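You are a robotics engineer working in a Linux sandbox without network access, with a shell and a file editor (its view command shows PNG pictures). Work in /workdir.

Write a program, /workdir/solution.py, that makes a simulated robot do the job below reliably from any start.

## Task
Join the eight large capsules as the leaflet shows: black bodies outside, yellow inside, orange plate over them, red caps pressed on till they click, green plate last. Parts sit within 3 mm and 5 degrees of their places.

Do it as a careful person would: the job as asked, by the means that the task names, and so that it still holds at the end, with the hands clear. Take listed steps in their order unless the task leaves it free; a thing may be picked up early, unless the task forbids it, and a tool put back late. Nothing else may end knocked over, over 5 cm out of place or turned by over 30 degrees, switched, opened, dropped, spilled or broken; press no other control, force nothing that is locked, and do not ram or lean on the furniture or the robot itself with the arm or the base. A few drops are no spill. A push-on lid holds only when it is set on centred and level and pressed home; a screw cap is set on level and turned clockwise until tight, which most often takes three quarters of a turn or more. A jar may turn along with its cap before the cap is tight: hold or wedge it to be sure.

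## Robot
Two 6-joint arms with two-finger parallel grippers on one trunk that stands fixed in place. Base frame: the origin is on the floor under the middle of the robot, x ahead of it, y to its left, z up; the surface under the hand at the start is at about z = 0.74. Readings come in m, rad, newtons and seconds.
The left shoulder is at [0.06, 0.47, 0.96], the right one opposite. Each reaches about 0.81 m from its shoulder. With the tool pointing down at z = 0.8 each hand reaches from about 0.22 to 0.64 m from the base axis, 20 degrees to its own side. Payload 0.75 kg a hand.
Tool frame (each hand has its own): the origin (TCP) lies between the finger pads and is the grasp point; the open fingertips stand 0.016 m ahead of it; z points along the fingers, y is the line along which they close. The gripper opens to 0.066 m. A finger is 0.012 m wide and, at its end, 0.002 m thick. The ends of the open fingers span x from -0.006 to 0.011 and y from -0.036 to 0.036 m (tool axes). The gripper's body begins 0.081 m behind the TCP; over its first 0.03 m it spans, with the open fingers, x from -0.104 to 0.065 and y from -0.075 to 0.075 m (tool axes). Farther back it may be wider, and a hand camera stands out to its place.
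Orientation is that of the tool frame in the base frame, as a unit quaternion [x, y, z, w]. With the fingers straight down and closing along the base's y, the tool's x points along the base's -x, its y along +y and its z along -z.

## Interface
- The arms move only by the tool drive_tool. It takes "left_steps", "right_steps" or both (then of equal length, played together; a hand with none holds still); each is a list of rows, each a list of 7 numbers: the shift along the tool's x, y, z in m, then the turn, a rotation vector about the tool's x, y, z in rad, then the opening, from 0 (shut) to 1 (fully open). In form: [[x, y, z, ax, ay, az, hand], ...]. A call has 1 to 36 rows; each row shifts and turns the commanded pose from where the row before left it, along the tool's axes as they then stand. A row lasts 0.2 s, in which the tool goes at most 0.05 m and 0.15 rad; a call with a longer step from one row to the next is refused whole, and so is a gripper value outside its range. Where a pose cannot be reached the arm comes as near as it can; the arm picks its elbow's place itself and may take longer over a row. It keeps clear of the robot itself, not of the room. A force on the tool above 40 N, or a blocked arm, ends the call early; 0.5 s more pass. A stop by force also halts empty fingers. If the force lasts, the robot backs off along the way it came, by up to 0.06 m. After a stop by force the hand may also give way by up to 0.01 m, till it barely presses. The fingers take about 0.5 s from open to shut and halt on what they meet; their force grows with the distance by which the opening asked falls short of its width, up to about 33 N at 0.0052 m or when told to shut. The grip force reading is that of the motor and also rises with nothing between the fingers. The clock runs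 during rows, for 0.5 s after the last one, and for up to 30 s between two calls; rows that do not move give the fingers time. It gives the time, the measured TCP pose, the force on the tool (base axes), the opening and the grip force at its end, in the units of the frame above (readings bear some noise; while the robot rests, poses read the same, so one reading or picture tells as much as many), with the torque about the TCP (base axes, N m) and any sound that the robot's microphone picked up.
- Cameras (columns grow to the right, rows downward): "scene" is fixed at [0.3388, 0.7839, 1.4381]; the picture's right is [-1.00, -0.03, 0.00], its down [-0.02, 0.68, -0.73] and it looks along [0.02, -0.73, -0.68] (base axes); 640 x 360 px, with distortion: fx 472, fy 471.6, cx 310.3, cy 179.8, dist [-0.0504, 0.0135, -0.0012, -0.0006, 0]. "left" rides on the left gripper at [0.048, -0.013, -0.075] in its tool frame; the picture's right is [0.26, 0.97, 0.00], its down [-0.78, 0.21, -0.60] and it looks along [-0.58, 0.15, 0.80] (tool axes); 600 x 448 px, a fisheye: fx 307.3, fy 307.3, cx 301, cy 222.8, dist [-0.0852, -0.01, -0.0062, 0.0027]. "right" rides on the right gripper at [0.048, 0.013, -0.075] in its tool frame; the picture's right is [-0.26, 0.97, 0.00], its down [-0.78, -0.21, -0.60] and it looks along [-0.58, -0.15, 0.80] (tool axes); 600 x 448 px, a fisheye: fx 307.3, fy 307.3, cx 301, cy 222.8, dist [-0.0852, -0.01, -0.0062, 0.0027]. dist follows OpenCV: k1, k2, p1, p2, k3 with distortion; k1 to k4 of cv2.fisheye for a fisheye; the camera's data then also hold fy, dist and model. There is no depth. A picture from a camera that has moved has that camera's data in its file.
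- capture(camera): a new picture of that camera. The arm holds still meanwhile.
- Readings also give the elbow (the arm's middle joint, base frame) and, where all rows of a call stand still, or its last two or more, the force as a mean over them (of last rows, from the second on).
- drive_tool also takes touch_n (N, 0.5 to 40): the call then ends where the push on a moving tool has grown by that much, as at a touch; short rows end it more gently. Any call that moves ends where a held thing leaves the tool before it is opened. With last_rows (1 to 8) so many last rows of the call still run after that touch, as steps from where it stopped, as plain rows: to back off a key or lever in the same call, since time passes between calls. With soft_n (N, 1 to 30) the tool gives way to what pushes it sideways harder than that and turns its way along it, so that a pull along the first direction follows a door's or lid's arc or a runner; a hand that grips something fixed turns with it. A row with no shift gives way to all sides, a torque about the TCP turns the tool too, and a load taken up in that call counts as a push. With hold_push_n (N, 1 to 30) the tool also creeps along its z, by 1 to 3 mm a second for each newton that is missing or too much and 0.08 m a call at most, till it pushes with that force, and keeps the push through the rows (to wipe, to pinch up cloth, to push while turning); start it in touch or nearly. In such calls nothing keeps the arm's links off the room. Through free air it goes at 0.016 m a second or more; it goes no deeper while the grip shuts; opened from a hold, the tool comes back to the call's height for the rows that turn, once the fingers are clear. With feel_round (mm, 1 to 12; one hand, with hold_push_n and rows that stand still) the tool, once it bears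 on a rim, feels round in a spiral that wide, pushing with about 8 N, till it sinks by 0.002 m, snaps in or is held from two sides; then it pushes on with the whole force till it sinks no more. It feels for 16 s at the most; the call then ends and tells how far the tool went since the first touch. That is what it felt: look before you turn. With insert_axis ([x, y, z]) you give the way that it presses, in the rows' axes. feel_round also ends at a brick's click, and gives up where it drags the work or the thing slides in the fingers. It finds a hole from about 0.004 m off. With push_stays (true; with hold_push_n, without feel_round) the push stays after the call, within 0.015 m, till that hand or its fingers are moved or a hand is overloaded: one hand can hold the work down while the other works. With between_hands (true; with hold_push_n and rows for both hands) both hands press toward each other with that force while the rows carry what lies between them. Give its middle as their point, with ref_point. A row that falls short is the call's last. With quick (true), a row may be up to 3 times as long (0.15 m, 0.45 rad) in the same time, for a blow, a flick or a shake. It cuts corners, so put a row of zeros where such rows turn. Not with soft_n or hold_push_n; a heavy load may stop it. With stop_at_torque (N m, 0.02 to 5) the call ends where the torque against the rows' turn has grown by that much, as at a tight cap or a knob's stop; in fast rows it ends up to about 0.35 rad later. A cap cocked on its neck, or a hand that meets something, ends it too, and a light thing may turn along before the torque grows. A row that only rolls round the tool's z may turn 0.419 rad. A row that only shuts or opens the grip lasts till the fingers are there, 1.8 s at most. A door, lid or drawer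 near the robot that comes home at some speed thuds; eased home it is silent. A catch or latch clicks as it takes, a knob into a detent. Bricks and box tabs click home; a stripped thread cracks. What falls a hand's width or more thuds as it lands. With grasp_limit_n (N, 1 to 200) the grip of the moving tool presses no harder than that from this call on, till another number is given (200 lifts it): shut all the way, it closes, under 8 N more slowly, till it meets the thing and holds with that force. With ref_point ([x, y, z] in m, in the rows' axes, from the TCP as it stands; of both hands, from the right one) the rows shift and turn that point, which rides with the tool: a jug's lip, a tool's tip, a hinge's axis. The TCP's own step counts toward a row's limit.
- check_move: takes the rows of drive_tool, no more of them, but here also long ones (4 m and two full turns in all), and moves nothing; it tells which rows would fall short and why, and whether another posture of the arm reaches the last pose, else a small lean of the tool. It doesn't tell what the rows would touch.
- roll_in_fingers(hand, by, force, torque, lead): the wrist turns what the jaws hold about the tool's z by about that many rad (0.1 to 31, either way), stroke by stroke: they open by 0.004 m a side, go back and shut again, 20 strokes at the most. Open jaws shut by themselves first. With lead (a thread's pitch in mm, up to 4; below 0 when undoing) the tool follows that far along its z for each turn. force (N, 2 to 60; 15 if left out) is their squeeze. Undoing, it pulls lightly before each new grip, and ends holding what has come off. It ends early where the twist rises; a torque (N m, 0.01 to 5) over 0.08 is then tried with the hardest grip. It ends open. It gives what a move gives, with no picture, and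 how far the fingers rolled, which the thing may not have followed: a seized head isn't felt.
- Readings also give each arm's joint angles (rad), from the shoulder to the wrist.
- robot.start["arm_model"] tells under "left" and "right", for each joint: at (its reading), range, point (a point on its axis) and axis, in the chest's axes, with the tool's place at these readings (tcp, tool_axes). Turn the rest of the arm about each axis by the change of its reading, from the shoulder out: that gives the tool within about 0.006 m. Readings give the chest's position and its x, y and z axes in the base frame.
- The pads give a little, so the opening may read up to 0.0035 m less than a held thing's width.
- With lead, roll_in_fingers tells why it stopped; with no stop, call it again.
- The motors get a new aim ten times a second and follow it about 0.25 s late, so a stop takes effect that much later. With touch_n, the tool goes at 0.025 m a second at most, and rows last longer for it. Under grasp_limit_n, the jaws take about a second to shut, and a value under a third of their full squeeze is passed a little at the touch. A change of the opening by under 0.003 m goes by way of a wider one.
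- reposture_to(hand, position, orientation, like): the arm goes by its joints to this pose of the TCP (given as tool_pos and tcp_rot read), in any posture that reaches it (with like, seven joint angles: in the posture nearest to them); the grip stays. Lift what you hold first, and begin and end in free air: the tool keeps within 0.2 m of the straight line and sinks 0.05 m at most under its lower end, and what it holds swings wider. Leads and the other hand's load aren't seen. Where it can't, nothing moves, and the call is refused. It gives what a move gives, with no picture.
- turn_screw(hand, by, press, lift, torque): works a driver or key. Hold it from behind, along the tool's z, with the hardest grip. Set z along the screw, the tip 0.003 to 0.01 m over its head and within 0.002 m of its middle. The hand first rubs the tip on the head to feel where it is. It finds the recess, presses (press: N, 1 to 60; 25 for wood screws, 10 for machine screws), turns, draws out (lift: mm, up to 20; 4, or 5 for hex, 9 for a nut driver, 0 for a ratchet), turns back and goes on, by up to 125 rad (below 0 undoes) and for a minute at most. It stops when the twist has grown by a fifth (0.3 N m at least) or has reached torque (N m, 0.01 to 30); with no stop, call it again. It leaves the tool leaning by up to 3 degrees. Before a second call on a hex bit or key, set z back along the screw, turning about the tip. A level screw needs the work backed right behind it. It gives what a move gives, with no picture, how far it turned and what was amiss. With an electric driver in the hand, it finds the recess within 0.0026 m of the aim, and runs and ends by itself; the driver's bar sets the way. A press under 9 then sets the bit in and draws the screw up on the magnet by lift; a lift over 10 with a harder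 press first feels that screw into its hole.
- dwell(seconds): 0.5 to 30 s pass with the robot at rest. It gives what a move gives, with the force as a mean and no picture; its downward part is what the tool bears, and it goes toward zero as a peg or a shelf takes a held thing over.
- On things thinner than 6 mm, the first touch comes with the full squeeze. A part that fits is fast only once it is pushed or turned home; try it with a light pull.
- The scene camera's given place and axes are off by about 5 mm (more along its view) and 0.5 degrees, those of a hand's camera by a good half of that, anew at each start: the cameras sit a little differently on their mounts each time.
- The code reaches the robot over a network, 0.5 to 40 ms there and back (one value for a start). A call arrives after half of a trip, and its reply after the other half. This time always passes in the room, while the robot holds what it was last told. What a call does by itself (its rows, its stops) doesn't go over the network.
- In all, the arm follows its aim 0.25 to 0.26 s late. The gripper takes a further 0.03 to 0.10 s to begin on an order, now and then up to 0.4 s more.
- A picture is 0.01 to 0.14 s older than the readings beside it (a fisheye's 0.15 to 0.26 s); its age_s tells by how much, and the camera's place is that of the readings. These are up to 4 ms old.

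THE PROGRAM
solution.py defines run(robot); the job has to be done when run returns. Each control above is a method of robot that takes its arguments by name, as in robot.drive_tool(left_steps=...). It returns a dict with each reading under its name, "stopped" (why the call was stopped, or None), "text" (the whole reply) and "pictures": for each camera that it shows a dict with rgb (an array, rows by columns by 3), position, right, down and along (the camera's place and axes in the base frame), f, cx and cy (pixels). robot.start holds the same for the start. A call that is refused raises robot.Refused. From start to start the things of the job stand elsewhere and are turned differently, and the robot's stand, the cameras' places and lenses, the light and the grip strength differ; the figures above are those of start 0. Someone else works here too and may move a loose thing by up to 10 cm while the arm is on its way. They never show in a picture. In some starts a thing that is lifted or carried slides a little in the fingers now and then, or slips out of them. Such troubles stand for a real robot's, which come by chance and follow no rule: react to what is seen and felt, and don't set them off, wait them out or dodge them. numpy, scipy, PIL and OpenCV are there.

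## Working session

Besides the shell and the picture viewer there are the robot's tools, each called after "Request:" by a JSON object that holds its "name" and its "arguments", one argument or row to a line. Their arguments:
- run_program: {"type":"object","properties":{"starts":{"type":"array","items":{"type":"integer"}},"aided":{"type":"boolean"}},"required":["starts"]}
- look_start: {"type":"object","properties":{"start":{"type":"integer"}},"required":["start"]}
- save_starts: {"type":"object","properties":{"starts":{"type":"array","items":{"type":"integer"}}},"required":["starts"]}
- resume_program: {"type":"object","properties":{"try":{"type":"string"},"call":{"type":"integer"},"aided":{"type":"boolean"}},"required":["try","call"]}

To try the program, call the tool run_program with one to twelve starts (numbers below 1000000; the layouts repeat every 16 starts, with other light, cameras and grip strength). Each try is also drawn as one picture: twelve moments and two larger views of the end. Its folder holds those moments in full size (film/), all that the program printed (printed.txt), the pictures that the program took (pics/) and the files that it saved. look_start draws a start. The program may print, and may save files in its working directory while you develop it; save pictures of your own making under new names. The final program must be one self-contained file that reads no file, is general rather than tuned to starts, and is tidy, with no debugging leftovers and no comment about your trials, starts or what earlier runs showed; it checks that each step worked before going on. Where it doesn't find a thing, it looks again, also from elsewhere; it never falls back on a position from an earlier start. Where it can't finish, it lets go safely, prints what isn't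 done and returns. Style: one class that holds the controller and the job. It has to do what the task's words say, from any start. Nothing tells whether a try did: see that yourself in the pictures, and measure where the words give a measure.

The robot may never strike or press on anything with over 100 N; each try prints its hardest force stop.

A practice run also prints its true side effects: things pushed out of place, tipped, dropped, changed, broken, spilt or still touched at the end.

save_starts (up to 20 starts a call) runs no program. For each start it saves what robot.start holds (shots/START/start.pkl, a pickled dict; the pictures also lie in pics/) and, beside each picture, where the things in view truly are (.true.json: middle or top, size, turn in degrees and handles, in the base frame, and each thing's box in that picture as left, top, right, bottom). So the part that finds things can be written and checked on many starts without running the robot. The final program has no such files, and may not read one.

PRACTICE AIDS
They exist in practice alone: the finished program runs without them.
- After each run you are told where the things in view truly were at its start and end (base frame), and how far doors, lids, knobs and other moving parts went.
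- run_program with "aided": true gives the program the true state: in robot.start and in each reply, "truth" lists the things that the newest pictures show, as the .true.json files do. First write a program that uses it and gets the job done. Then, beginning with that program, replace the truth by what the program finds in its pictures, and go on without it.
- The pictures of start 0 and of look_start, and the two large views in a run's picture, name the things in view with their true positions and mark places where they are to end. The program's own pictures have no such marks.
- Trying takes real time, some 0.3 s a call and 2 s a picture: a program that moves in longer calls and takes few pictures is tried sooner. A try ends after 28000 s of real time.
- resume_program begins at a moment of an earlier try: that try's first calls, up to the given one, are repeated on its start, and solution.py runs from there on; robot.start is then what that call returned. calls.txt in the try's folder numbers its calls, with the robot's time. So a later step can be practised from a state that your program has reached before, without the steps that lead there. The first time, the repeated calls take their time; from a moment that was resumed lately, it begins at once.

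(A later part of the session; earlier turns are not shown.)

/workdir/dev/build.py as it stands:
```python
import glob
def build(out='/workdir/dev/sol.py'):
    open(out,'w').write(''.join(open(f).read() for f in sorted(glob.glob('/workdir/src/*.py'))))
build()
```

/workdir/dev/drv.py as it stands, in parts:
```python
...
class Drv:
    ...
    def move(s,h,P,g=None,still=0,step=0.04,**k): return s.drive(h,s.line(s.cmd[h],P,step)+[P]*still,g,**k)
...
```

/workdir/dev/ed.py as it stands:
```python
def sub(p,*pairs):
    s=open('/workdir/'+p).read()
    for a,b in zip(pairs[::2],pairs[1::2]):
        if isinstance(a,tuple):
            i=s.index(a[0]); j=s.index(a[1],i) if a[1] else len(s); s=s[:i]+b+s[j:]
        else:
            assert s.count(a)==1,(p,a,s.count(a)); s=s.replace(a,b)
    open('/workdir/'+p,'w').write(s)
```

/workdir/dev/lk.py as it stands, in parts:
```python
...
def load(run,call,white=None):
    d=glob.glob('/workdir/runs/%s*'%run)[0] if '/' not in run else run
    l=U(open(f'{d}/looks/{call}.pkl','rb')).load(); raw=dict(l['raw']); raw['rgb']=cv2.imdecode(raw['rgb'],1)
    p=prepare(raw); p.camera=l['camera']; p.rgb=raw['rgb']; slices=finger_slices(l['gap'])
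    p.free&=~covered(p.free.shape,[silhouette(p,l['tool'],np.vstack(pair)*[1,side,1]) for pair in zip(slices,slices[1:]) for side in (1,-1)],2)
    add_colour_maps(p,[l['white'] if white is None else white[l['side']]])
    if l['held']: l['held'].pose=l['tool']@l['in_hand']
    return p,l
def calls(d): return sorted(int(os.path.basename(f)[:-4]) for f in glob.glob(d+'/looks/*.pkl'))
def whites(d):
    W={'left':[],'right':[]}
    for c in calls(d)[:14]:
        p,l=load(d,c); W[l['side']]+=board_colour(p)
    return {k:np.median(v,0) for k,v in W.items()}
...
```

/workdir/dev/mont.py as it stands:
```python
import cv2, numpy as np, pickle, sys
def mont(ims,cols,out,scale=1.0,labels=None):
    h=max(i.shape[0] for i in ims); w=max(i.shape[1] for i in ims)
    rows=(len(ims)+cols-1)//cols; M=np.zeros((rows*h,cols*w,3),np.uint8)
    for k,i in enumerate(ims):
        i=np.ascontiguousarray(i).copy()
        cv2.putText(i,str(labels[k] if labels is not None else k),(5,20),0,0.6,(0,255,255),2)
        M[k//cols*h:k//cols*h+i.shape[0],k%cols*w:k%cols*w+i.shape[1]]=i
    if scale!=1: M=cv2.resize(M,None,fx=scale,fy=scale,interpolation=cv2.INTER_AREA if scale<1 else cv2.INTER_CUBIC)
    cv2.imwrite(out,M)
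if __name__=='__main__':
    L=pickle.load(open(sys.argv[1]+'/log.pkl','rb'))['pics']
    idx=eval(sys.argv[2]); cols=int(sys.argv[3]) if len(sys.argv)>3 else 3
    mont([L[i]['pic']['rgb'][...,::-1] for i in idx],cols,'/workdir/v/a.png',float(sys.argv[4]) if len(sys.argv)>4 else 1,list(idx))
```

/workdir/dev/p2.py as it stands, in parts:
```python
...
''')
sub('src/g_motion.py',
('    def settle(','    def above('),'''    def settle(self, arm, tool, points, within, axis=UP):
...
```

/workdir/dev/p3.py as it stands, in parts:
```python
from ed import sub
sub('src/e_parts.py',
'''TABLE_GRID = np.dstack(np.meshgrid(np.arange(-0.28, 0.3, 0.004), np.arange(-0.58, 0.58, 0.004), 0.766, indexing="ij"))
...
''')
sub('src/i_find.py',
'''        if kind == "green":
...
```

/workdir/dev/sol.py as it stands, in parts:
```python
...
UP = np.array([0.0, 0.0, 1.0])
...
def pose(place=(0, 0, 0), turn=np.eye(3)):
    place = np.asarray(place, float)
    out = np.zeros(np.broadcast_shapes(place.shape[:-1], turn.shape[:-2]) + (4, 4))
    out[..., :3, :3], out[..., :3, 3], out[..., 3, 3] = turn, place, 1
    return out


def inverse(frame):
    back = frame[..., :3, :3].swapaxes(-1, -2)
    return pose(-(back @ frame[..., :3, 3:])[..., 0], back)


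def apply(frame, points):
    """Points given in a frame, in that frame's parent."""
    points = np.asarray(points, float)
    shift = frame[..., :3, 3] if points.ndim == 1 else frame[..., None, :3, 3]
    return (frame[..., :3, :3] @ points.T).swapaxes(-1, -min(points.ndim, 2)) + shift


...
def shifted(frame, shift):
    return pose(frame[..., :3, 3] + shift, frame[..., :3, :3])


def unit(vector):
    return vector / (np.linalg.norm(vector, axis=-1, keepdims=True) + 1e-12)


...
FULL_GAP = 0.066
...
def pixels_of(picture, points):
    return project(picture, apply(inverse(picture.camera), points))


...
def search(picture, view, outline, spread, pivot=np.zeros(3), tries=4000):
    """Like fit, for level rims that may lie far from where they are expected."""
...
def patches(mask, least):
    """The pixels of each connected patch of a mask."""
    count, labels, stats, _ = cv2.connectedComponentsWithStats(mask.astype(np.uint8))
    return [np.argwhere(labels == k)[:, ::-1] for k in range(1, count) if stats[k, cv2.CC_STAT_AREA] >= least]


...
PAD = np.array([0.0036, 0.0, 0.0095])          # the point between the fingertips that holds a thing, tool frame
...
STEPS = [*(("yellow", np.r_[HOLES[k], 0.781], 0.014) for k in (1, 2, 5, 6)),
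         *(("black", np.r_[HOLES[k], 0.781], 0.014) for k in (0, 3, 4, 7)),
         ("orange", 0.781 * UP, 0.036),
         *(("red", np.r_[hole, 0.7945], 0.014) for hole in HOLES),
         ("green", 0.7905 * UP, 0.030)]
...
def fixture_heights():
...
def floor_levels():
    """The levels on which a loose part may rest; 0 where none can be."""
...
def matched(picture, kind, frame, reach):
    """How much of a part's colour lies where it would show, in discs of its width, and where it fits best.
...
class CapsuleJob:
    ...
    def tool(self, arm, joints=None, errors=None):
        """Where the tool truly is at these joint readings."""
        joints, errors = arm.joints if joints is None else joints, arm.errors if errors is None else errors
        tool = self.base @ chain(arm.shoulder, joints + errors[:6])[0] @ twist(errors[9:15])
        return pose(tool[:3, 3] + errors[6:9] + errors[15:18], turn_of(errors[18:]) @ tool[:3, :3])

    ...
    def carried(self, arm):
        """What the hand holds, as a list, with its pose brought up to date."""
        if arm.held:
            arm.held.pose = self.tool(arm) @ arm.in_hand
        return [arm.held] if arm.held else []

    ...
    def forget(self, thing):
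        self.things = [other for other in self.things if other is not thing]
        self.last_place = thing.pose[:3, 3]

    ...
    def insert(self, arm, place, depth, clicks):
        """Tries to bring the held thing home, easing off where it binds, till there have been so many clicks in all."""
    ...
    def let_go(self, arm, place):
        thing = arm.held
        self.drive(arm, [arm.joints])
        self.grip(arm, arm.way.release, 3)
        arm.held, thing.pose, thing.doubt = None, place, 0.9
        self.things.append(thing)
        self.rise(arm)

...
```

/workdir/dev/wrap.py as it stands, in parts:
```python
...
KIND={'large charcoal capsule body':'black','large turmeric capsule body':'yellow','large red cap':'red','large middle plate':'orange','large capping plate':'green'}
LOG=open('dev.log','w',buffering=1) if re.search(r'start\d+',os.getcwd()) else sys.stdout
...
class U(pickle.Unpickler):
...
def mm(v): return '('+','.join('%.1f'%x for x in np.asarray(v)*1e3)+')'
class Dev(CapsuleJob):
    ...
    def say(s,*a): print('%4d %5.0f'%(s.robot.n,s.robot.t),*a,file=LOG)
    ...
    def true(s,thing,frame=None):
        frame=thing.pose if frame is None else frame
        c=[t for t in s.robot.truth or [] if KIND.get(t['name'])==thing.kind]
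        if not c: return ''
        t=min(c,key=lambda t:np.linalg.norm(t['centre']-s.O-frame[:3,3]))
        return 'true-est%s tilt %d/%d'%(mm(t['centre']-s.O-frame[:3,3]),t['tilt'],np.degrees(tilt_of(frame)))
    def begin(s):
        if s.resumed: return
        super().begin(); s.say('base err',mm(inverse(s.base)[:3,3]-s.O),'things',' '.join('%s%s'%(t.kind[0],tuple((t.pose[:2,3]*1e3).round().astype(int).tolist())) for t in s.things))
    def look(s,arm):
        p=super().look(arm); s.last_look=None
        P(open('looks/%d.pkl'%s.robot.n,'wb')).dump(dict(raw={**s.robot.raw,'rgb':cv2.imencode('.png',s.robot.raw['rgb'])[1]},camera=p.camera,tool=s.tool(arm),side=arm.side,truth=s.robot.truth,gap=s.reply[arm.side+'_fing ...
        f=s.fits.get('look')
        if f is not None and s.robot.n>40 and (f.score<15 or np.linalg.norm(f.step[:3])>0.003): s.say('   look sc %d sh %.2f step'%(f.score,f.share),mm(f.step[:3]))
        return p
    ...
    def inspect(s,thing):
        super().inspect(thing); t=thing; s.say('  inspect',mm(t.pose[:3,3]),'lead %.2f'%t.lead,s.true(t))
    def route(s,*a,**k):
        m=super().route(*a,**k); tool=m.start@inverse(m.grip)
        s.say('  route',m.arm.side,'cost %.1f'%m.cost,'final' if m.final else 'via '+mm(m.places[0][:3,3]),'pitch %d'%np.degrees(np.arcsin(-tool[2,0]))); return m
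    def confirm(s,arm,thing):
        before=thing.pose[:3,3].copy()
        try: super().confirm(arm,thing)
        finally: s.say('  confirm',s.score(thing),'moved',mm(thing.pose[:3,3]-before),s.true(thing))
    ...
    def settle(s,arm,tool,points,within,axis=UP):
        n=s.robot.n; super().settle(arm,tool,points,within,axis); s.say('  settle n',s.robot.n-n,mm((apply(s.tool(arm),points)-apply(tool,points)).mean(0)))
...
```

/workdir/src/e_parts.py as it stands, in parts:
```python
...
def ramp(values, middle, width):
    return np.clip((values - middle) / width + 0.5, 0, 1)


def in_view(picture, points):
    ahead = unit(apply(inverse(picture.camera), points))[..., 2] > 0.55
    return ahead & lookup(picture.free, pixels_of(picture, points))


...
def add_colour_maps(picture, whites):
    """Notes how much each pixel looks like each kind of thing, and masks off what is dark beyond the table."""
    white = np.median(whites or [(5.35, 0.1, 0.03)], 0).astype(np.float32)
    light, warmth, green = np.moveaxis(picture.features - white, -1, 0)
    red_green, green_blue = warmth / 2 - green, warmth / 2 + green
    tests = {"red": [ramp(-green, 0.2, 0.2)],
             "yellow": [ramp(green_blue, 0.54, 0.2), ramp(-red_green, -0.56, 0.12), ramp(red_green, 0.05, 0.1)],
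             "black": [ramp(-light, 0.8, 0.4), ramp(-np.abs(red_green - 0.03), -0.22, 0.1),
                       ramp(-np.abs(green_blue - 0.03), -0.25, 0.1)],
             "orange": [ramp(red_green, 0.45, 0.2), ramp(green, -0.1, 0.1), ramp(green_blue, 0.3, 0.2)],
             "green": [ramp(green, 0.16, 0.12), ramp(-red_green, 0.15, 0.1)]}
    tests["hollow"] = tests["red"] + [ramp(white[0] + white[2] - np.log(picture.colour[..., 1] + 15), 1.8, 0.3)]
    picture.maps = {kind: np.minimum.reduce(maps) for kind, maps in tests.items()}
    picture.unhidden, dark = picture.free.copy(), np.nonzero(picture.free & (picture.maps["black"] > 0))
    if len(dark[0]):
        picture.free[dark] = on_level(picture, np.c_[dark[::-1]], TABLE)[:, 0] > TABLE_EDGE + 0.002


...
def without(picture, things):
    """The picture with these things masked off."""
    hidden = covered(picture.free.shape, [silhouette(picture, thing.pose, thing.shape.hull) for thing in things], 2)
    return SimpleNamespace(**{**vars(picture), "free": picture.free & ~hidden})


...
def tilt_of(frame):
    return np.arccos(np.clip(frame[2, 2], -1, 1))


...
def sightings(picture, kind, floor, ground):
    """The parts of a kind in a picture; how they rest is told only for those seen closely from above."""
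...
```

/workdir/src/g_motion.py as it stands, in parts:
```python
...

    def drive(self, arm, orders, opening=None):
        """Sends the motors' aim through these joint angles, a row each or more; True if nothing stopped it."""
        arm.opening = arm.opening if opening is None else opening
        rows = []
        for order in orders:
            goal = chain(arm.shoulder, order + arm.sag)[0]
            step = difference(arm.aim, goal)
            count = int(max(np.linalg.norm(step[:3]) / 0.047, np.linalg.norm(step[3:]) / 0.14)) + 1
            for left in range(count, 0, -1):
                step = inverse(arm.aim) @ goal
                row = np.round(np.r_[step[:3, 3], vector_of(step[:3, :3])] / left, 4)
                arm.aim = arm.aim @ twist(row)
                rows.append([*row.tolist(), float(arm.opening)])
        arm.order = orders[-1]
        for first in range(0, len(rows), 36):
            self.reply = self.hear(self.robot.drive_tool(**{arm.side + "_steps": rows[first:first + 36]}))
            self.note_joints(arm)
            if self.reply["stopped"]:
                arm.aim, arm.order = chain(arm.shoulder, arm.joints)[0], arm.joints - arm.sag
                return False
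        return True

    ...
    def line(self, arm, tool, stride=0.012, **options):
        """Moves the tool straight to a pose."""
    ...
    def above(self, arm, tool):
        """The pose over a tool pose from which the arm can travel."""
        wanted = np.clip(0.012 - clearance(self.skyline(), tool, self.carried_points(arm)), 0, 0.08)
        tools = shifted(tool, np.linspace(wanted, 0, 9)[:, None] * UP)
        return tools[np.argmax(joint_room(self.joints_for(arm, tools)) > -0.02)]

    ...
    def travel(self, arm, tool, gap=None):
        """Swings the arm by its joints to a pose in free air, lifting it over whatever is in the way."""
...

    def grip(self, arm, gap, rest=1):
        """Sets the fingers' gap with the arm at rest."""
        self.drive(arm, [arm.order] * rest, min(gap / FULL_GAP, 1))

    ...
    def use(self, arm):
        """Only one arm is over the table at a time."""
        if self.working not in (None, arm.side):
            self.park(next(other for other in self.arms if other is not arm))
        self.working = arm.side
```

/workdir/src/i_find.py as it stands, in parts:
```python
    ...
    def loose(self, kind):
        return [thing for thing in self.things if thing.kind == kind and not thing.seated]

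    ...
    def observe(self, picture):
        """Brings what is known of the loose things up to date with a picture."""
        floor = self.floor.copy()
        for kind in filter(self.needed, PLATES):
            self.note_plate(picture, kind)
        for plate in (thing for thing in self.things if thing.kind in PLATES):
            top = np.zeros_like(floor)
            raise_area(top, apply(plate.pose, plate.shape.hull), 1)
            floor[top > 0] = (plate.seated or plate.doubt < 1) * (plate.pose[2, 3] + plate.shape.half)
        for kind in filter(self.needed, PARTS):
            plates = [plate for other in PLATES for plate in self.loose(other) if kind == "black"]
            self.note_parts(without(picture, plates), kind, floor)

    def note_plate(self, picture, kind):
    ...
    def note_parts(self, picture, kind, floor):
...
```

View /workdir/v/a.png

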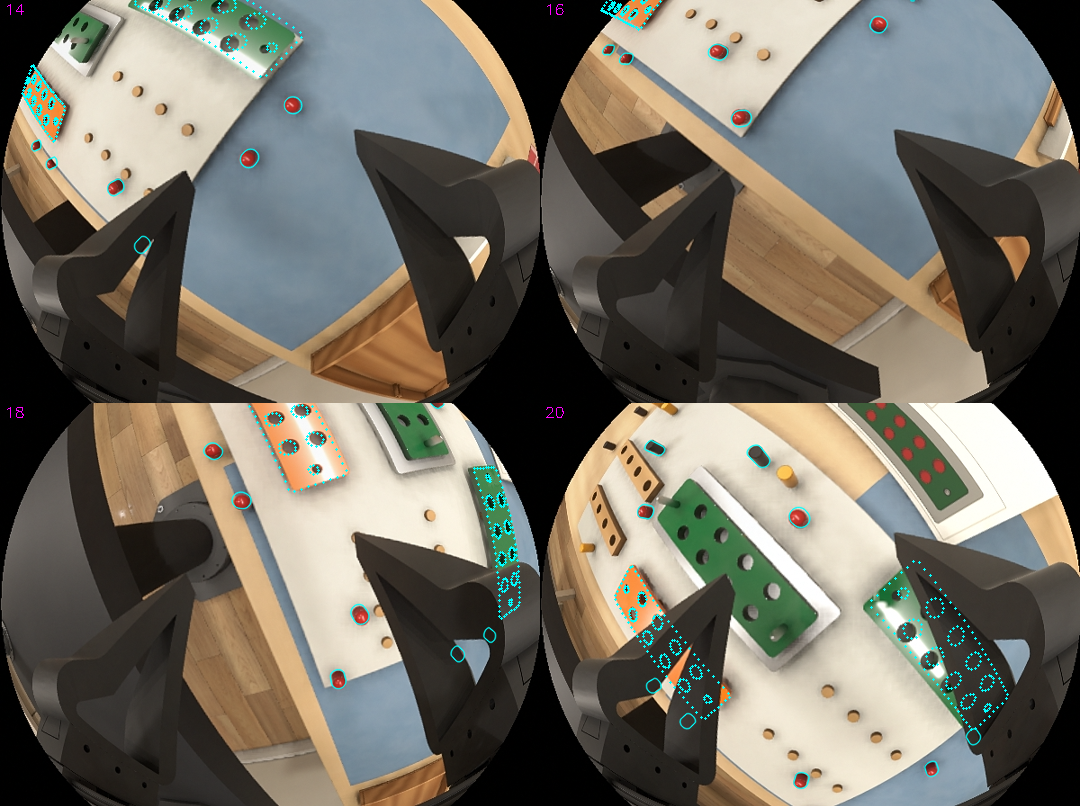

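```bash
cd /workdir/dev; cat > e16.py <<'E'
from lk import *
ims=[]
for run,c,x,y in (('024_start10',27,-165,211),('024_start10',36,-165,211),('024_start10',192,-165,211),('024_start10',20,95,14),('024_start3',27,-154,286),('024_start3',34,-154,286)):
    p,l=load(run,c); cc=np.array([x/1e3,y/1e3,.769]); px=pixels_of(p,cc); sc,fr=matched(p,'yellow',pose(cc),6)
    mask=cv2.morphologyEx((p.free&(p.maps['yellow']>0.5)).astype(np.uint8),cv2.MORPH_OPEN,np.ones((3,3)))
    ps=[q for q in patches(mask,5) if np.linalg.norm(q-px,axis=1).min()<8]; size=p.focal[0]*.007/np.linalg.norm(p.camera[:3,3]-cc)
    print(c,'score %.2f'%sc,[round(len(q)/size**2,1) for q in ps],l['white'].round(2).tolist())
    u,v=px.astype(int); a=p.rgb[v-25:v+25,u-25:u+25]; b=np.dstack([p.maps['yellow'][v-25:v+25,u-25:u+25]*255]*3).astype(np.uint8)
    ims.append(cv2.resize(np.vstack([a,b]),None,fx=4,fy=4,interpolation=cv2.INTER_NEAREST))
cv2.imwrite('/workdir/v/a.png',np.hstack(ims)[...,::-1])
E
python e16.py
```

```text
27 score 0.36 [np.float64(2.5)] [5.570000171661377, 0.05999999865889549, 0.009999999776482582]
36 score 0.38 [np.float64(2.6)] [5.550000190734863, 0.10000000149011612, 0.019999999552965164]
192 score 0.26 [np.float64(3.7)] [5.570000171661377, 0.07999999821186066, 0.019999999552965164]
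20 score 0.44 [np.float64(2.7)] [5.460000038146973, 0.10999999940395355, 0.019999999552965164]
27 score 0.39 [np.float64(2.6)] [5.510000228881836, 0.11999999731779099, 0.029999999329447746]
34 score 0.26 [np.float64(2.2)] [5.489999771118164, 0.11999999731779099, 0.029999999329447746]
```

View /workdir/v/a.png

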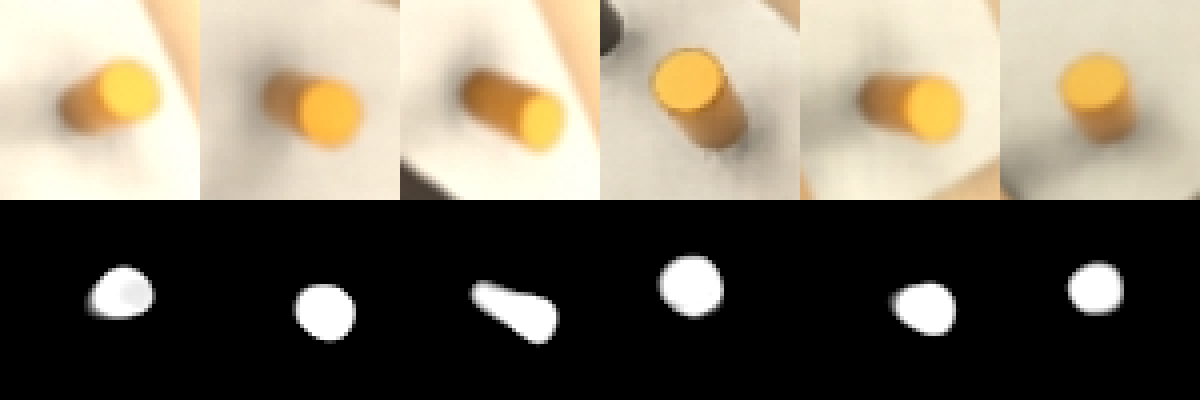

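```bash
cd /workdir/dev; cat > p4.py <<'E'
from ed import sub
sub('src/e_parts.py',
'''def in_view(picture, points):''','''def sharpened(values):
    """A map with each soft edge made into a step at its middle."""
    high, low = cv2.dilate(values, np.ones((7, 7))), cv2.erode(values, np.ones((7, 7)))
    return low + (high - low) * ramp((values - low) / (high - low + 1e-6), 0.5, 0.3)


def in_view(picture, points):''',
'"yellow": [ramp(green_blue, 0.54, 0.2),','"yellow": [ramp(np.maximum(green_blue, sharpened(green_blue)), 0.54, 0.2),')
sub('src/i_find.py',
'''            plates = [plate for other in PLATES for plate in self.loose(other) if kind == "black"]
            self.note_parts(without(picture, plates), kind, floor)
''','''            misleading = [thing for thing in self.things if (thing.kind == kind if thing.seated else thing.kind in PLATES and kind != "red")]
            self.note_parts(without(picture, misleading), kind, floor)
''')
E
python p4.py; cat > e17.py <<'E'
"""detection statistics: e17.py runs kind"""
from lk import *
import collections
floor0=floor_levels(); ground=fixture_heights(); kind=sys.argv[2]
for d in sorted(sum((glob.glob('/workdir/runs/%s*'%r) for r in sys.argv[1].split(',')),[])):
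    if not calls(d): continue
    W=whites(d); sc=[]; miss=[]; false=[]; known={}; err=[]; n=0
    for c in calls(d):
        l=U(open(f'{d}/looks/{c}.pkl','rb')).load()
        T=[t for t in l['truth'] or [] if KIND.get(t['name'])==kind]
        for t in T: known[tuple(np.round(t['centre'],3))]=t
        if l['caller']!='view' or sum(t.kind==kind and t.seated for t in l['things'])>=(8 if kind=='red' else 4): continue
        n+=1
        if n>45: break
        p,l=load(d,c,W)
        hide=[t for t in l['things'] if (t.kind==kind if t.seated else t.kind in PLATES and kind!='red')]
        S=list(sightings(without(p,hide),kind,floor0,ground))
        for s in S:
            e=min([np.linalg.norm((t['centre']-l['O']-s.pose[:3,3])[:2]) for t in known.values()] or [1])
            if e>0.02 and s.sure: false.append((c,s))
        for t in T:
            cc=t['centre']-l['O']; v=p.camera[:3,3]-cc
            if np.linalg.norm(v)<0.32 and unit(v)[2]>0.85 and in_view(p,BODY.hull*1.5+cc).all() and cc[2]<0.775:
                m=[s for s in S if np.linalg.norm((cc-s.pose[:3,3])[:2])<0.018]
                if not m: miss.append('%d%s'%(c,mm(cc[:2])))
                else:
                    sc.append(m[0].score)
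                    if m[0].doubt<1:
                        err.append(np.linalg.norm((cc-m[0].pose[:3,3])[:2])*1e3)
                        if abs(np.degrees(tilt_of(m[0].pose))-t['tilt'])>15: miss.append('T%d:%d/%d'%(c,t['tilt'],np.degrees(tilt_of(m[0].pose))))
    false=['%d%s%.2f'%(c,mm(s.pose[:2,3]),s.score) for c,s in false if min(np.linalg.norm((t['centre']-l['O']-s.pose[:3,3])[:2]) for t in known.values())>0.02]
    print(d[-11:],len(sc),'score',np.percentile(sc or [0],[0,10,50]).round(2).tolist(),'err',np.percentile(err or [0],[50,100]).round(1).tolist(),'miss',len(miss),miss[:4],'false',len(false),false[:3])
E
python e17.py 022,024 yellow;  python e17.py 024 black; python e17.py 024 red
```

```text
022_start12 12 score [0.52, 0.66, 0.76] err [0.4, 0.9] miss 2 ['24(-66.0,193.0)', '36(-66.0,193.0)'] false 1 ['9(-137.6,-87.7)1.58']
022_start13 15 score [0.53, 0.63, 0.76] err [0.3, 0.3] miss 0 [] false 0 []
/022_start5 10 score [0.63, 0.67, 0.92] err [0.3, 0.3] miss 0 [] false 0 []
024_start10 18 score [0.52, 0.55, 0.75] err [0.1, 0.2] miss 0 [] false 0 []
024_start13 16 score [0.55, 0.6, 0.78] err [0.3, 0.4] miss 0 [] false 0 []
024_start14 11 score [0.74, 0.8, 1.03] err [0.7, 1.4] miss 1 ['27(48.0,162.0)'] false 0 []
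/024_start3 21 score [0.53, 0.62, 0.75] err [0.7, 2.0] miss 0 [] false 1 ['36(-146.0,-76.5)0.95']
/024_start4 17 score [0.51, 0.58, 0.76] err [0.2, 0.9] miss 0 [] false 1 ['12(-132.2,-8.6)0.79']
/024_start5 10 score [0.65, 0.69, 0.93] err [0.1, 0.2] miss 0 [] false 0 []
024_start10 30 score [0.47, 0.63, 0.93] err [0.8, 1.0] miss 2 ['27(21.0,196.0)', '38(92.0,53.0)'] false 1 ['67(261.9,167.0)0.51']
024_start13 16 score [0.69, 0.8, 1.27] err [0.6, 1.2] miss 0 [] false 1 ['40(3.3,189.8)0.62']
024_start14 16 score [0.74, 1.05, 1.37] err [0.3, 1.1] miss 0 [] false 0 []
/024_start3 10 score [0.75, 0.83, 1.16] err [0.0, 0.0] miss 0 [] false 0 []
/024_start4 20 score [0.8, 0.88, 1.36] err [0.5, 0.7] miss 0 [] false 0 []
/024_start5 13 score [0.86, 0.9, 1.42] err [0.8, 1.5] miss 0 [] false 0 []
024_start10 32 score [0.51, 0.64, 0.75] err [0.2, 0.2] miss 0 [] false 20 ['6(-132.8,-237.2)0.90', '6(63.7,-349.5)0.99', '9(-134.0,-236.3)0.73']
024_start13 18 score [0.56, 0.59, 0.73] err [0.2, 0.2] miss 1 ['16(-131.0,-379.0)'] false 13 ['9(-101.8,-379.5)1.05', '12(-101.6,-379.5)0.90', '16(-194.5,-358.9)0.98']
024_start14 25 score [0.7, 0.73, 0.79] err [0.5, 1.4] miss 0 [] false 8 ['9(175.4,-249.5)1.05', '12(174.6,-249.3)1.09', '16(-235.7,-143.9)0.68']
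/024_start3 38 score [0.67, 0.71, 0.75] err [0.3, 0.5] miss 0 [] false 27 ['6(-63.0,-353.6)1.03', '9(-143.3,-207.4)0.77', '12(-144.6,-207.0)0.82']
/024_start4 32 score [0.52, 0.74, 0.8] err [0.6, 16.0] miss 0 [] false 27 ['6(-9.8,-346.6)0.87', '9(81.8,-86.7)0.45', '9(-9.6,-346.2)1.06']
/024_start5 26 score [0.69, 0.72, 0.79] err [0.6, 5.3] miss 2 ['1613(-217.0,-163.0)', 'T1643:180/152'] false 16 ['6(-179.7,-171.5)0.81', '9(-180.1,-171.1)0.81', '12(1.3,-358.1)0.64']
```

```bash
cd /workdir; awk '$1>=420 && $1<=520' runs/024_start4/dev.log | cut -c1-200 | head -42
```

```text
 421   731   confirm sc 0.80 moved (0.1,-0.1,0.0) true-est(0.2,0.2,-0.2) tilt 0/0
 423   733   confirm sc 0.78 moved (-0.1,0.9,0.0) true-est(0.3,-0.6,-0.2) tilt 0/0
 429   741   settle n 6 (-0.4,-1.1,-0.3)
 433   746   hold gap 15.6 sc 20 sh 0.44 chg (0.0,-0.1,-0.4) [-0. -0. -0.] true-est(-0.5,0.2,1.0) tilt 2/0
 436   757   hold gap 15.6 sc 23 sh 0.49 chg (-0.1,-0.2,-0.0) [-0.   0.1 -0. ] true-est(-0.8,0.5,1.2) tilt 2/0
 438   758   hold gap 15.6 sc 26 sh 0.54 chg (-0.1,-0.0,0.1) [-0.  0. -0.] true-est(-0.3,0.4,2.2) tilt 2/0
 439   760   settle n 1 (0.2,-0.5,-0.4)
 443   764   lower left 10.7  (1.2,-0.2,16.7)3 (-0.6,-0.7,12.2)2 (-1.1,-0.5,11.1)4 (-1.1,-0.0,10.7)6
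 445   766   hold gap 15.6 sc 23 sh 0.49 chg (-0.1,-0.0,0.1) [-0.  0. -0.] true-est(-0.2,-0.1,1.6) tilt 1/0
 447   767   hold gap 15.6 sc 26 sh 0.56 chg (-0.0,0.0,0.1) [0. 0. 0.] true-est(0.0,0.6,1.7) tilt 2/0
 450   772   settle n 3 (-0.3,0.3,-0.4)
 457   780   lower left -1.1 click (-1.3,0.2,11.9)2 (-1.1,-0.0,10.8)2 (-0.7,0.1,3.4)2 (2.3,0.9,3.7)1 (-1.2,0.0,-0.4)2 (1.0,-0.5,-0.5)2 (1.0,1.5,-1.1)3
 461   784   seated true-est(1.0,1.0,0.5) tilt 0/0
 461   784 STEP 10 red
 463   786   inspect (80.6,-87.6,762.2) lead 0.27 true-est(-65.6,34.6,32.8) tilt 0/0
 463   786   route right cost 1.0 final pitch -25
 466   796    look sc 12 sh 0.23 step (-1.0,-0.4,-0.3)
 466   796   confirm sc 0.77 moved (-0.4,-1.0,0.0) true-est(-65.2,35.6,32.8) tilt 0/0
 468   798   confirm sc 0.84 moved (-0.2,0.7,0.0) true-est(-65.0,34.9,32.8) tilt 0/0
 469   800   settle n 1 (-0.0,0.9,1.6)
 473   804   hold gap 15.0 sc 5 sh 0.12 chg (0.0,0.0,-0.0) [-0.  0. -0.] true-est(-64.8,34.1,-8.3) tilt 0/0
 475   807   hold gap 15.0 sc 4 sh 0.10 chg (0.0,0.0,0.0) [ 0.  0. -0.] true-est(2.0,-34.6,-25.4) tilt 0/0
 477   808   hold gap 15.0 sc 5 sh 0.12 chg (0.0,0.0,-0.0) [-0. -0.  0.] true-est(0.4,-35.5,-20.1) tilt 0/0
 485   819   settle n 8 (-0.8,0.0,0.7)
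 488   822   lower left 18.3  (0.7,1.4,19.3)4 (2.0,2.2,19.2)5 (2.9,3.9,18.3)9
 490   824   hold gap 14.9 sc 5 sh 0.11 chg (0.0,0.0,0.0) [0. 0. 0.] true-est(-2.4,-37.5,-19.3) tilt 0/1
 492   825   hold gap 14.9 sc 7 sh 0.15 chg (0.0,-0.0,0.0) [ 0. -0. -0.] true-est(-0.8,-35.9,-20.0) tilt 0/0
 494   828   settle n 2 (-0.5,0.3,0.6)
 497   832   lower left 18.3  (1.8,2.5,19.4)4 (2.8,3.5,18.8)6 (3.9,4.8,18.3)8
 499   833   hold gap 14.9 sc 5 sh 0.12 chg (0.0,0.0,0.0) [ 0. -0. -0.] true-est(-2.5,-39.2,-22.1) tilt 0/1
 501   834   hold gap 14.9 sc 5 sh 0.10 chg (0.0,0.0,-0.0) [ 0.  0. -0.] true-est(-3.2,-34.8,-20.7) tilt 0/0
 503   837   settle n 2 (-0.1,0.6,0.3)
 506   841   lower left 18.8  (0.7,2.0,19.0)4 (1.0,2.9,18.9)6 (2.4,3.7,18.8)6
 508   842   hold gap 14.9 sc 6 sh 0.14 chg (0.0,0.0,0.0) [ 0.  0. -0.] true-est(-1.7,-38.7,-23.5) tilt 0/1
 510   843   hold gap 14.9 sc 5 sh 0.12 chg (0.0,0.0,0.0) [-0.  0.  0.] true-est(0.4,-36.2,-19.2) tilt 0/0
 514   849   settle n 4 (0.5,0.3,0.7)
 516   851   lower left 18.8  (1.6,1.7,19.2)6 (1.9,2.6,18.8)7
 518   853   hold gap 14.9 sc 5 sh 0.11 chg (0.0,0.0,0.0) [-0. -0.  0.] true-est(1.7,-37.0,-20.2) tilt 0/0
 520   854   hold gap 14.9 sc 6 sh 0.14 chg (0.0,0.0,0.0) [ 0.  0. -0.] true-est(-1.1,-35.0,-21.3) tilt 0/0
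```

```bash
cd /workdir; for s in 3 4 5 14; do echo "== $s"; awk '/STEP/{k=$5; if(k=="red")printf "\n%s: ", $4} k=="red" && /lower/{printf "%s%s ", $5, ($6=="click"?"c":"")} k=="red" && /route/{printf "[%s %s] ", substr($4,1,1), $NF}' runs/024_start$s/dev.log | cut -c1-150; done
```

```text
== 3

9: [r -25] -1.3c 
10: [r -19] 10.4 -2.0 -2.3 -2.3c 
11: [r -29] -2.6c 
12: [r 41] 2.4 [r 61] 
12: [r 34] 1.4 [l -11] 2.1 [l 56] 
== 4

9: [r -25] 10.7 -1.1c 
10: [r -25] 18.3 18.3 18.8 18.8 18.6 19.2 18.6 18.8 18.9 17.4 7.4 7.2 7.2 7.4 6.9 7.1 6.9 7.1 7.1 7.1 
10: [r -25] 9.3 9.6 9.5 11.1 -1.1c 
11: [r -29] 11.9 -1.4c 
12: [r -35] 10.2 11.4 11.9 11.5 11.2 9.9 -2.0c 
13: [r -25] 12.0 11.7 -1.6 -1.6c 
14: [r -25] -0.9c 
15: [r -25] -1.3c 
16: [r -35] -0.1c 
== 5

9: [l -35] -3.6 -3.3 -2.9 -3.0 -3.0 -3.3 -2.9 -3.1 -2.9 -3.3 -3.1 -3.3 9.9 9.9 9.3 -3.4 -3.3 -3.3 10.2 11.1 4.9 5.1 4.4 2.9 3.8 3.4 0.4 
9: [l -35] -2.3 -2.2 
10: [l -25] -0.3c 
11: [l -25] -2.3 -2.2 -2.3 8.6 8.5 11.4 9.1 8.7 8.9 -1.4 -1.4 -1.1 11.7 9.8 9.6 9.9 13.2 9.9 9.9 9.8 12.4 12.4 
11: [l -40] 12.2 11.7 11.2 11.6 11.6 11.3 11.8 10.6 11.3 11.8 -0.3 
11: [r -25] 1.8 [l -25] 8.4 -1.9c 
12: [r -25] 0.8 [l -25] -1.7c 
13: [r -21] 
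13: [l -29] -0.8 -1.1 -1.3 -1.9 -1.6 -1.3 -1.3 -1.3 -1.0 -1.1 -1.3 -1.0 -1.2 -1.3 -1.0 -1.3 -1.4 -1.2 -0.9 -0.7 -0.5 13.0 13.2 0.6 0.4 0.4 
13: 
13: [l -29] -1.8c 
14: [l -19] -0.4c 
15: [r -21] 
15: [l -25] -1.1c 
16: 
== 14

9: [r -40] -1.2c 
10: [r -35] 11.7 -2.0c 
11: [r -25] 0.3 [l -35] -0.1c 
12: [r -26] 
12: 
12: [r -25] -0.3 [l -40] -2.7 -2.4 -2.6 -2.3 -2.2 -2.3 -2.9 -3.1 -2.9 -2.6 -2.6 -2.7 -2.4 -3.0 -2.9 10.8 10.7 -2.9 -2.8 -3.0 4.0 3.7 3.8 9.4 9.8 9.4 0
12: [r -25] 0.5 [l -40] 12.5 11.6 11.7 12.5 12.8 12.2 13.2 11.9 11.7 12.7 1.3 
12: [r -25] 0.7 [l -40] -1.1 -1.0 -1.1 -0.7 -0.7 -0.7 -0.2 -0.3 -0.2 0.3 0.4 0.7 8.4 1.5 1.4 2.1 2.1 2.0 11.5 11.6 16.2 11.3 
12: [l -40] 10.7 11.4 11.2 11.7 11.0 13.2 11.2 11.0 13.0 10.7 
12: [l -35] 11.1 -1.9c 
13: [r -19] 13.1 13.3 14.5 15.4 15.9 17.4 17.2 17.6 17.2 17.2 
13: [r -29] 11.8 11.7 -2.2 -2.2c 
14: 
14: [r -35] 
14: [r -35] 12.1 -0.8c 
```

```bash
cd /workdir; awk '/STEP 9/{f=1} f' runs/024_start5/dev.log | cut -c1-210 | head -26; cd dev; python lk.py 024_start4 463,466,468,473,477,490 3 2 "(200,70,400,230)"
```

```text
 326   524 STEP 9 red
 329   536   inspect (-54.2,-165.1,762.2) lead 0.28 true-est(0.2,0.1,-0.2) tilt 0/0
 329   536   route left cost 1.5 final pitch -35
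 332   549   confirm sc 0.81 moved (0.2,0.1,0.0) true-est(0.0,-0.0,-0.2) tilt 0/0
 334   551   confirm sc 0.82 moved (-0.4,-0.2,0.0) true-est(0.4,0.2,-0.2) tilt 0/0
 336   554   settle n 2 (0.9,-0.0,0.6)
 340   558   hold gap 15.6 sc 2 sh 0.06 chg (0.0,-0.0,0.0) [ 0. -0. -0.] true-est(-1.2,1.3,8.4) tilt 4/0
 343   569   hold gap 15.6 sc 4 sh 0.09 chg (0.0,-0.0,0.0) [-0.  0. -0.] true-est(-1.6,0.4,8.5) tilt 4/0
 345   571   hold gap 15.6 sc 4 sh 0.10 chg (-0.0,0.0,0.0) [-0.  0.  0.] true-est(-1.7,0.2,8.0) tilt 3/0
 347   574   settle n 2 (-0.4,0.0,0.2)
 357   585   lower left -3.6  (-0.2,-0.1,13.7)2 (-0.5,0.1,10.2)2 (1.2,1.0,6.0)2 (0.1,1.0,2.6)3 (1.2,0.5,0.3)3 (1.2,0.7,-1.3)-0 (0.0,1.2,-3.2)3 (1.4,-0.6,-3.3)4 (1.2,-0.4,-3.2)4 (2.6,-1.1,-3.6)8
 361   590   lower left -3.3  (0.7,0.4,-3.1)2 (1.3,-0.8,-3.3)4 (1.4,-0.8,-3.3)6
 366   597   lower left -2.9  (-0.8,0.1,-3.0)2 (-0.2,-0.3,-2.9)5 (0.5,-0.7,-2.9)6 (0.8,-0.8,-2.9)6
 369   600   hold gap 15.5 sc 4 sh 0.09 chg (0.0,0.0,-0.0) [0. 0. 0.] true-est(-1.7,0.4,7.9) tilt 3/0
 371   601    look sc 4 sh 0.04 step (-0.0,0.0,-0.0)
 371   601   hold gap 15.5 sc 4 sh 0.10 chg (0.0,-0.0,0.0) [-0. -0.  0.] true-est(-1.6,0.5,8.4) tilt 3/0
 380   613   settle n 9 (0.5,0.1,0.1)
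 390   625   lower left -3.0  (0.8,-0.3,16.6)3 (0.1,0.3,12.4)2 (-0.5,1.2,9.1)2 (1.2,-0.2,4.7)3 (-0.1,-0.4,2.0)2 (0.6,0.1,0.1)1 (-0.1,-0.6,-2.7)3 (-0.1,-0.5,-2.9)3 (0.9,-1.2,-3.0)4 (1.1,-1.0,-3.0)3
 394   630   lower left -3.0  (0.3,-1.7,-2.8)-3 (1.1,-1.8,-3.3)4 (1.8,-1.8,-3.0)4
 400   638   lower left -3.3  (-1.3,1.5,-3.0)-0 (0.6,-0.9,0.3)3 (0.5,-1.1,-2.7)2 (1.2,-1.6,-3.1)2 (2.3,-2.4,-3.3)5
 403   641   hold gap 15.5 sc 4 sh 0.09 chg (0.0,0.0,0.0) [-0. -0.  0.] true-est(-1.6,0.7,8.1) tilt 3/0
 405   642   hold gap 15.5 sc 3 sh 0.06 chg (0.0,0.0,-0.0) [ 0. -0. -0.] true-est(-1.8,0.7,7.5) tilt 3/0
 407   645   settle n 2 (-0.3,-0.3,-0.6)
 417   658   lower left -2.9  (0.2,0.5,14.4)1 (-1.0,1.6,9.3)1 (1.4,-1.3,8.5)2 (1.1,0.6,4.4)2 (-0.0,-0.2,2.9)2 (0.0,-0.9,-1.3)1 (0.1,-0.1,-2.9)2 (0.6,-0.6,-2.9)3 (1.3,-1.4,-2.8)5 (1.8,-1.7,-2.9)4
 422   664   lower left -3.1  (0.9,-0.7,-2.7)-4 (0.4,-0.4,-3.1)2 (1.1,-1.2,-3.0)3 (1.0,-1.2,-3.1)4
 428   672   lower left -2.9  (1.3,-0.2,2.8)2 (1.5,-0.1,-2.1)2 (1.5,0.0,-3.1)4 (1.2,0.2,-2.8)3 (2.0,-0.7,-2.9)3
```

View /workdir/v/a.png

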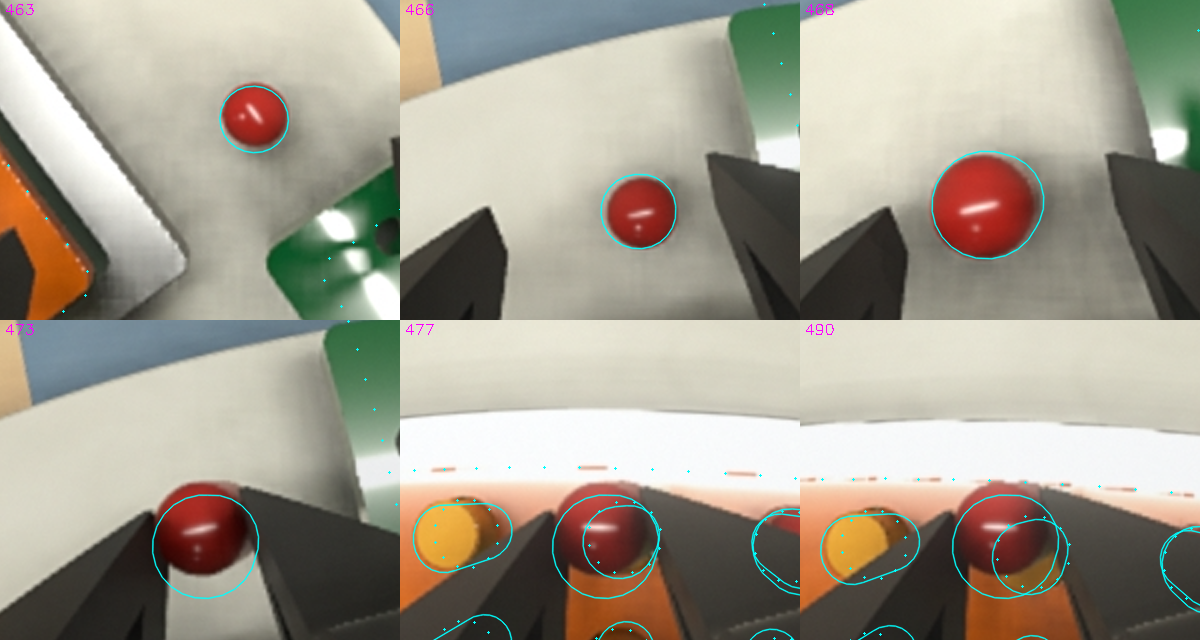

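```bash
cd /workdir/dev; cat > e18.py <<'E'
"""in-hand errors vs truth, in the tool's and world axes"""
from lk import *
for d in sorted(sum((glob.glob('/workdir/runs/%s*'%r) for r in sys.argv[1].split(',')),[])):
    prev=None; n=0; out=[]
    for c in calls(d):
        l=U(open(f'{d}/looks/{c}.pkl','rb')).load()
        if l['caller']!='measure_hold': prev=None; continue
        h=l['held']; est=l['tool']@l['in_hand']
        T=[t for t in l['truth'] or [] if KIND.get(t['name'])==h.kind]
        if not T: continue
        t=min(T,key=lambda t:np.linalg.norm(t['centre']-l['O']-est[:3,3])); e=t['centre']-l['O']-est[:3,3]
        if np.linalg.norm(e)>0.02: continue
        now=inverse(l['tool'])[:3,:3]@(t['centre']-l['O']-l['tool'][:3,3]); n+=prev is None
        ref=l['in_hand'][:3,3] if prev is None else prev; ch=now-ref
        if np.linalg.norm(ch)>0.003: out.append('%d%s %s world%s tool%s tilt%d/%d gap%.1f'%(c,'*' if prev is None else '',h.kind,mm(l['tool'][:3,:3]@ch),mm(ch),t['tilt'],np.degrees(tilt_of(est)),l['gap']*1e3))
        prev=now
    print(d[-11:],n,'picks'); print('\n'.join('   '+o for o in out[:9]))
E
python e18.py 021,022,024
```

```text
/021_start0 14 picks
   338* red world(-0.7,-0.4,4.4) tool(1.6,-0.4,-4.2) tilt3/0 gap15.6
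022_start12 22 picks
   313* black world(-3.3,0.4,-0.4) tool(2.9,-0.5,1.7) tilt1/0 gap13.0
   473* red world(-0.0,0.3,3.3) tool(1.8,-0.1,-2.7) tilt151/152 gap15.7
   1226* red world(-0.8,-0.3,-10.8) tool(-5.4,0.3,9.4) tilt9/0 gap14.3
022_start13 10 picks

/022_start5 7 picks

024_start10 5 picks
   49* red world(-1.0,0.2,3.7) tool(1.6,-0.1,-3.5) tilt2/0 gap15.5
024_start13 9 picks

024_start14 23 picks
   352* red world(2.6,2.6,1.5) tool(3.8,-0.5,1.2) tilt4/0 gap15.3
   457 red world(-1.1,0.4,-2.8) tool(-2.6,0.1,1.7) tilt1/0 gap15.5
   536* red world(0.6,0.4,9.0) tool(5.2,-0.4,-7.4) tilt2/0 gap15.7
   828* red world(-2.3,-1.7,6.3) tool(5.1,-0.7,-4.6) tilt5/0 gap15.5
   850* red world(0.6,-0.3,3.5) tool(2.3,-0.6,-2.6) tilt0/0 gap15.8
   1029* red world(-0.2,0.0,4.8) tool(3.1,0.2,-3.6) tilt2/0 gap15.6
   1287* red world(0.2,-0.5,3.3) tool(1.8,0.3,-2.8) tilt1/0 gap15.7
/024_start3 16 picks
   623* red world(-2.2,-0.4,3.0) tool(3.1,-0.1,-2.0) tilt1/0 gap15.7
/024_start4 16 picks
   677* red world(0.0,0.2,4.2) tool(1.9,0.1,-3.7) tilt1/0 gap15.4
/024_start5 20 picks
   340* red world(-1.2,1.3,8.4) tool(3.3,0.3,-7.9) tilt4/0 gap15.6
   1214* red world(1.1,2.4,2.2) tool(-1.5,-0.7,-2.9) tilt112/116 gap15.7
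   1234* red world(0.8,-2.8,7.4) tool(1.2,0.1,-7.8) tilt6/0 gap15.9
```

```bash
cd /workdir/dev; cat > e19.py <<'E'
from lk import *
R=[]
for d in sorted(sum((glob.glob('/workdir/runs/%s*'%r) for r in sys.argv[1].split(',')),[])):
    prev=None
    for c in calls(d):
        l=U(open(f'{d}/looks/{c}.pkl','rb')).load()
        if l['caller']=='measure_hold' and prev and prev['caller']=='confirm' and l['held'].kind=='red':
            est=l['tool']@l['in_hand']; T=[t for t in l['truth'] or [] if KIND.get(t['name'])=='red']
            t=min(T,key=lambda t:np.linalg.norm(t['centre']-l['O']-est[:3,3])); e=t['centre']-l['O']-est[:3,3]
            if np.linalg.norm(e)<0.02 and t['tilt']<20:
                pad=apply(inverse(l['in_hand']),PAD); 
                R.append((e[2]*1e3,np.degrees(np.arcsin(-l['tool'][2,0])),pad[2]*1e3,(l['in_hand'][:3,:3]@-pad)[0]*1e3,l['gap']*1e3,c-pc,t['tilt'],int(d.split('start')[1]),c))
        prev=l; pc=c
R=np.array(sorted(R)); np.set_printoptions(precision=1,threshold=9999)
print('up pitch padz x gap calls tilt start call'); print(R[::1][[*range(0,len(R)-14,2),*range(len(R)-14,len(R))]])
E
python e19.py 021,022,024
```

```text
up pitch padz x gap calls tilt start call
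[[ -10.8  -25.4    1.1   -1.7   14.3    5.     9.    12.  1226. ]
 [  -0.4  -29.8    0.7   -0.7   15.6    5.     0.    12.   389. ]
 [  -0.2  -24.4    2.9   -0.3   15.6    4.     3.     4.   902. ]
 [  -0.1  -40.6    0.8   -1.2   15.5    5.     0.     0.   620. ]
 [  -0.   -24.7    1.8   -0.8   16.     6.     0.     3.   588. ]
 [   0.1  -24.9    1.4   -0.7   15.5    6.     0.     5.  1624. ]
 [   0.1  -40.7    0.7   -0.3   15.7    5.     1.    12.   675. ]
 [   0.3  -35.5   -0.9    0.3   15.3    5.     0.    14.  1413. ]
 [   0.3  -19.7    2.4   -0.9   15.5    7.     4.    12.   560. ]
 [   0.6  -29.8    1.8   -0.9   15.6    6.     0.     5.  1535. ]
 [   0.7  -24.8   -0.5    1.4   15.9    7.     1.     0.   580. ]
 [   1.    39.1    1.2    0.3   15.4    5.     1.    13.    49. ]
 [   1.3  -30.1    0.6   -0.9   15.5    5.     0.    14.  1584. ]
 [   1.5  -34.6    2.1   -0.7   15.6    7.     5.     5.   624. ]
 [   1.5  -40.2    2.9   -2.9   15.3    6.     4.    14.   352. ]
 [   1.7  -35.2    2.2   -1.3   15.8    8.     0.     0.   429. ]
 [   1.8  -25.5    2.2   -1.5   15.3    8.     0.    14.   512. ]
 [   2.   -24.6    1.8    0.6   15.6    5.     0.     0.   548. ]
 [   2.3  -34.8    2.2   -1.6   15.7    5.     0.    14.   384. ]
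 [   2.3  -35.     0.6    0.2   15.9   10.     2.     4.   799. ]
 [   2.4  -24.4   -0.4    1.7   15.7    8.     2.     5.  1118. ]
 [   2.5  -25.1    1.6   -1.4   15.7    6.     1.    12.   584. ]
 [   3.   -20.3    0.9   -1.3   15.7    9.     1.     3.   623. ]
 [   3.3  -40.1    0.     0.4   15.7    6.     1.    14.  1287. ]
 [   3.5  -39.6    0.6   -0.3   15.8    6.     0.    14.   850. ]
 [   3.7  -39.4    1.8   -1.6   15.5    4.     2.    10.    49. ]
 [   4.2  -25.     1.    -0.9   15.4    5.     1.     4.   677. ]
 [   4.4  -29.4    2.1   -1.2   15.6    6.     3.     0.   338. ]
 [   4.8  -39.5   -0.9    0.    15.6    5.     2.    14.  1029. ]
 [   6.3  -24.3    0.4    0.7   15.5    6.     5.    14.   828. ]
 [   7.4  -30.1   -0.5   -0.2   15.9    5.     6.     5.  1234. ]
 [   8.4  -34.7    1.2   -0.8   15.6    6.     4.     5.   340. ]
 [   9.   -39.1    1.     0.1   15.7    6.     2.    14.   536. ]]
```

```bash
cd /workdir
cd dev; python - <<'E'
from ed import sub
sub('src/g_motion.py','def drive(self, arm, orders, opening=None):','def drive(self, arm, orders, opening=None, **options):',
'rows[first:first + 36]}))','rows[first:first + 36]}, **options))',
'''    def grip(self, arm, gap, rest=1):''','''    def grip(self, arm, gap, rest=1, **options):''',
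'min(gap / FULL_GAP, 1))','min(gap / FULL_GAP, 1), **options)')
E
python build.py; cat > /workdir/solution.py <<'E'
import sys; sys.path.insert(0,'/workdir/dev')
import wrap
from wrap import *
def run(robot):
    job=Dev(robot); job.begin(); say=job.say; job.say=lambda *a:None
    try:
        thing=min(job.loose('red'),key=lambda t:np.linalg.norm(t.pose[:2,3]-[-0.1,-0.15]))
        for k in range(18):
            job.inspect(thing); move=job.route(thing,STEPS[13][1],0.014); arm=move.arm; way=move.way
            thing.pose=move.start; job.use(arm); job.travel(arm,job.above(arm,thing.pose@inverse(move.grip)),way.gap)
            job.line(arm,thing.pose@inverse(move.grip)); job.confirm(arm,thing); job.settle(arm,thing.pose@inverse(move.grip),PAD[None],0.001)
            miss=(inverse(job.tool(arm))@thing.pose-move.grip)[:3,3]
            mode=k%3
            if mode==0: job.grip(arm,way.width+0.004,grasp_limit_n=200); job.grip(arm,0,3)
            if mode==1: job.grip(arm,way.width+0.004); job.grip(arm,0,6,grasp_limit_n=5); job.grip(arm,0,3,grasp_limit_n=200)
            if mode==2: job.grip(arm,0,8,grasp_limit_n=12)
            job.forget(thing); arm.held,arm.way,arm.in_hand=thing,way,inverse(job.tool(arm))@thing.pose; arm.in_hand[1,3]=move.grip[1,3]
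            job.look(arm); a=job.true(job.carried(arm)[0]); g=job.reply[arm.side+'_finger_gap'],job.reply[arm.side+'_gripper_force']
            job.line(arm,shifted(job.tool(arm),0.03*UP)); job.look(arm); b=job.true(job.carried(arm)[0])
            say(mode,'pitch %d'%np.degrees(np.arcsin(-job.tool(arm)[2,0])),mm(miss),'closed',a[8:],'risen',b[8:],g)
            job.line(arm,shifted(job.tool(arm),-0.028*UP)); job.let_go(arm,move.start); thing.doubt=9
    except Exception: traceback.print_exc(file=LOG); raise
E
```

```text
(no output)
```

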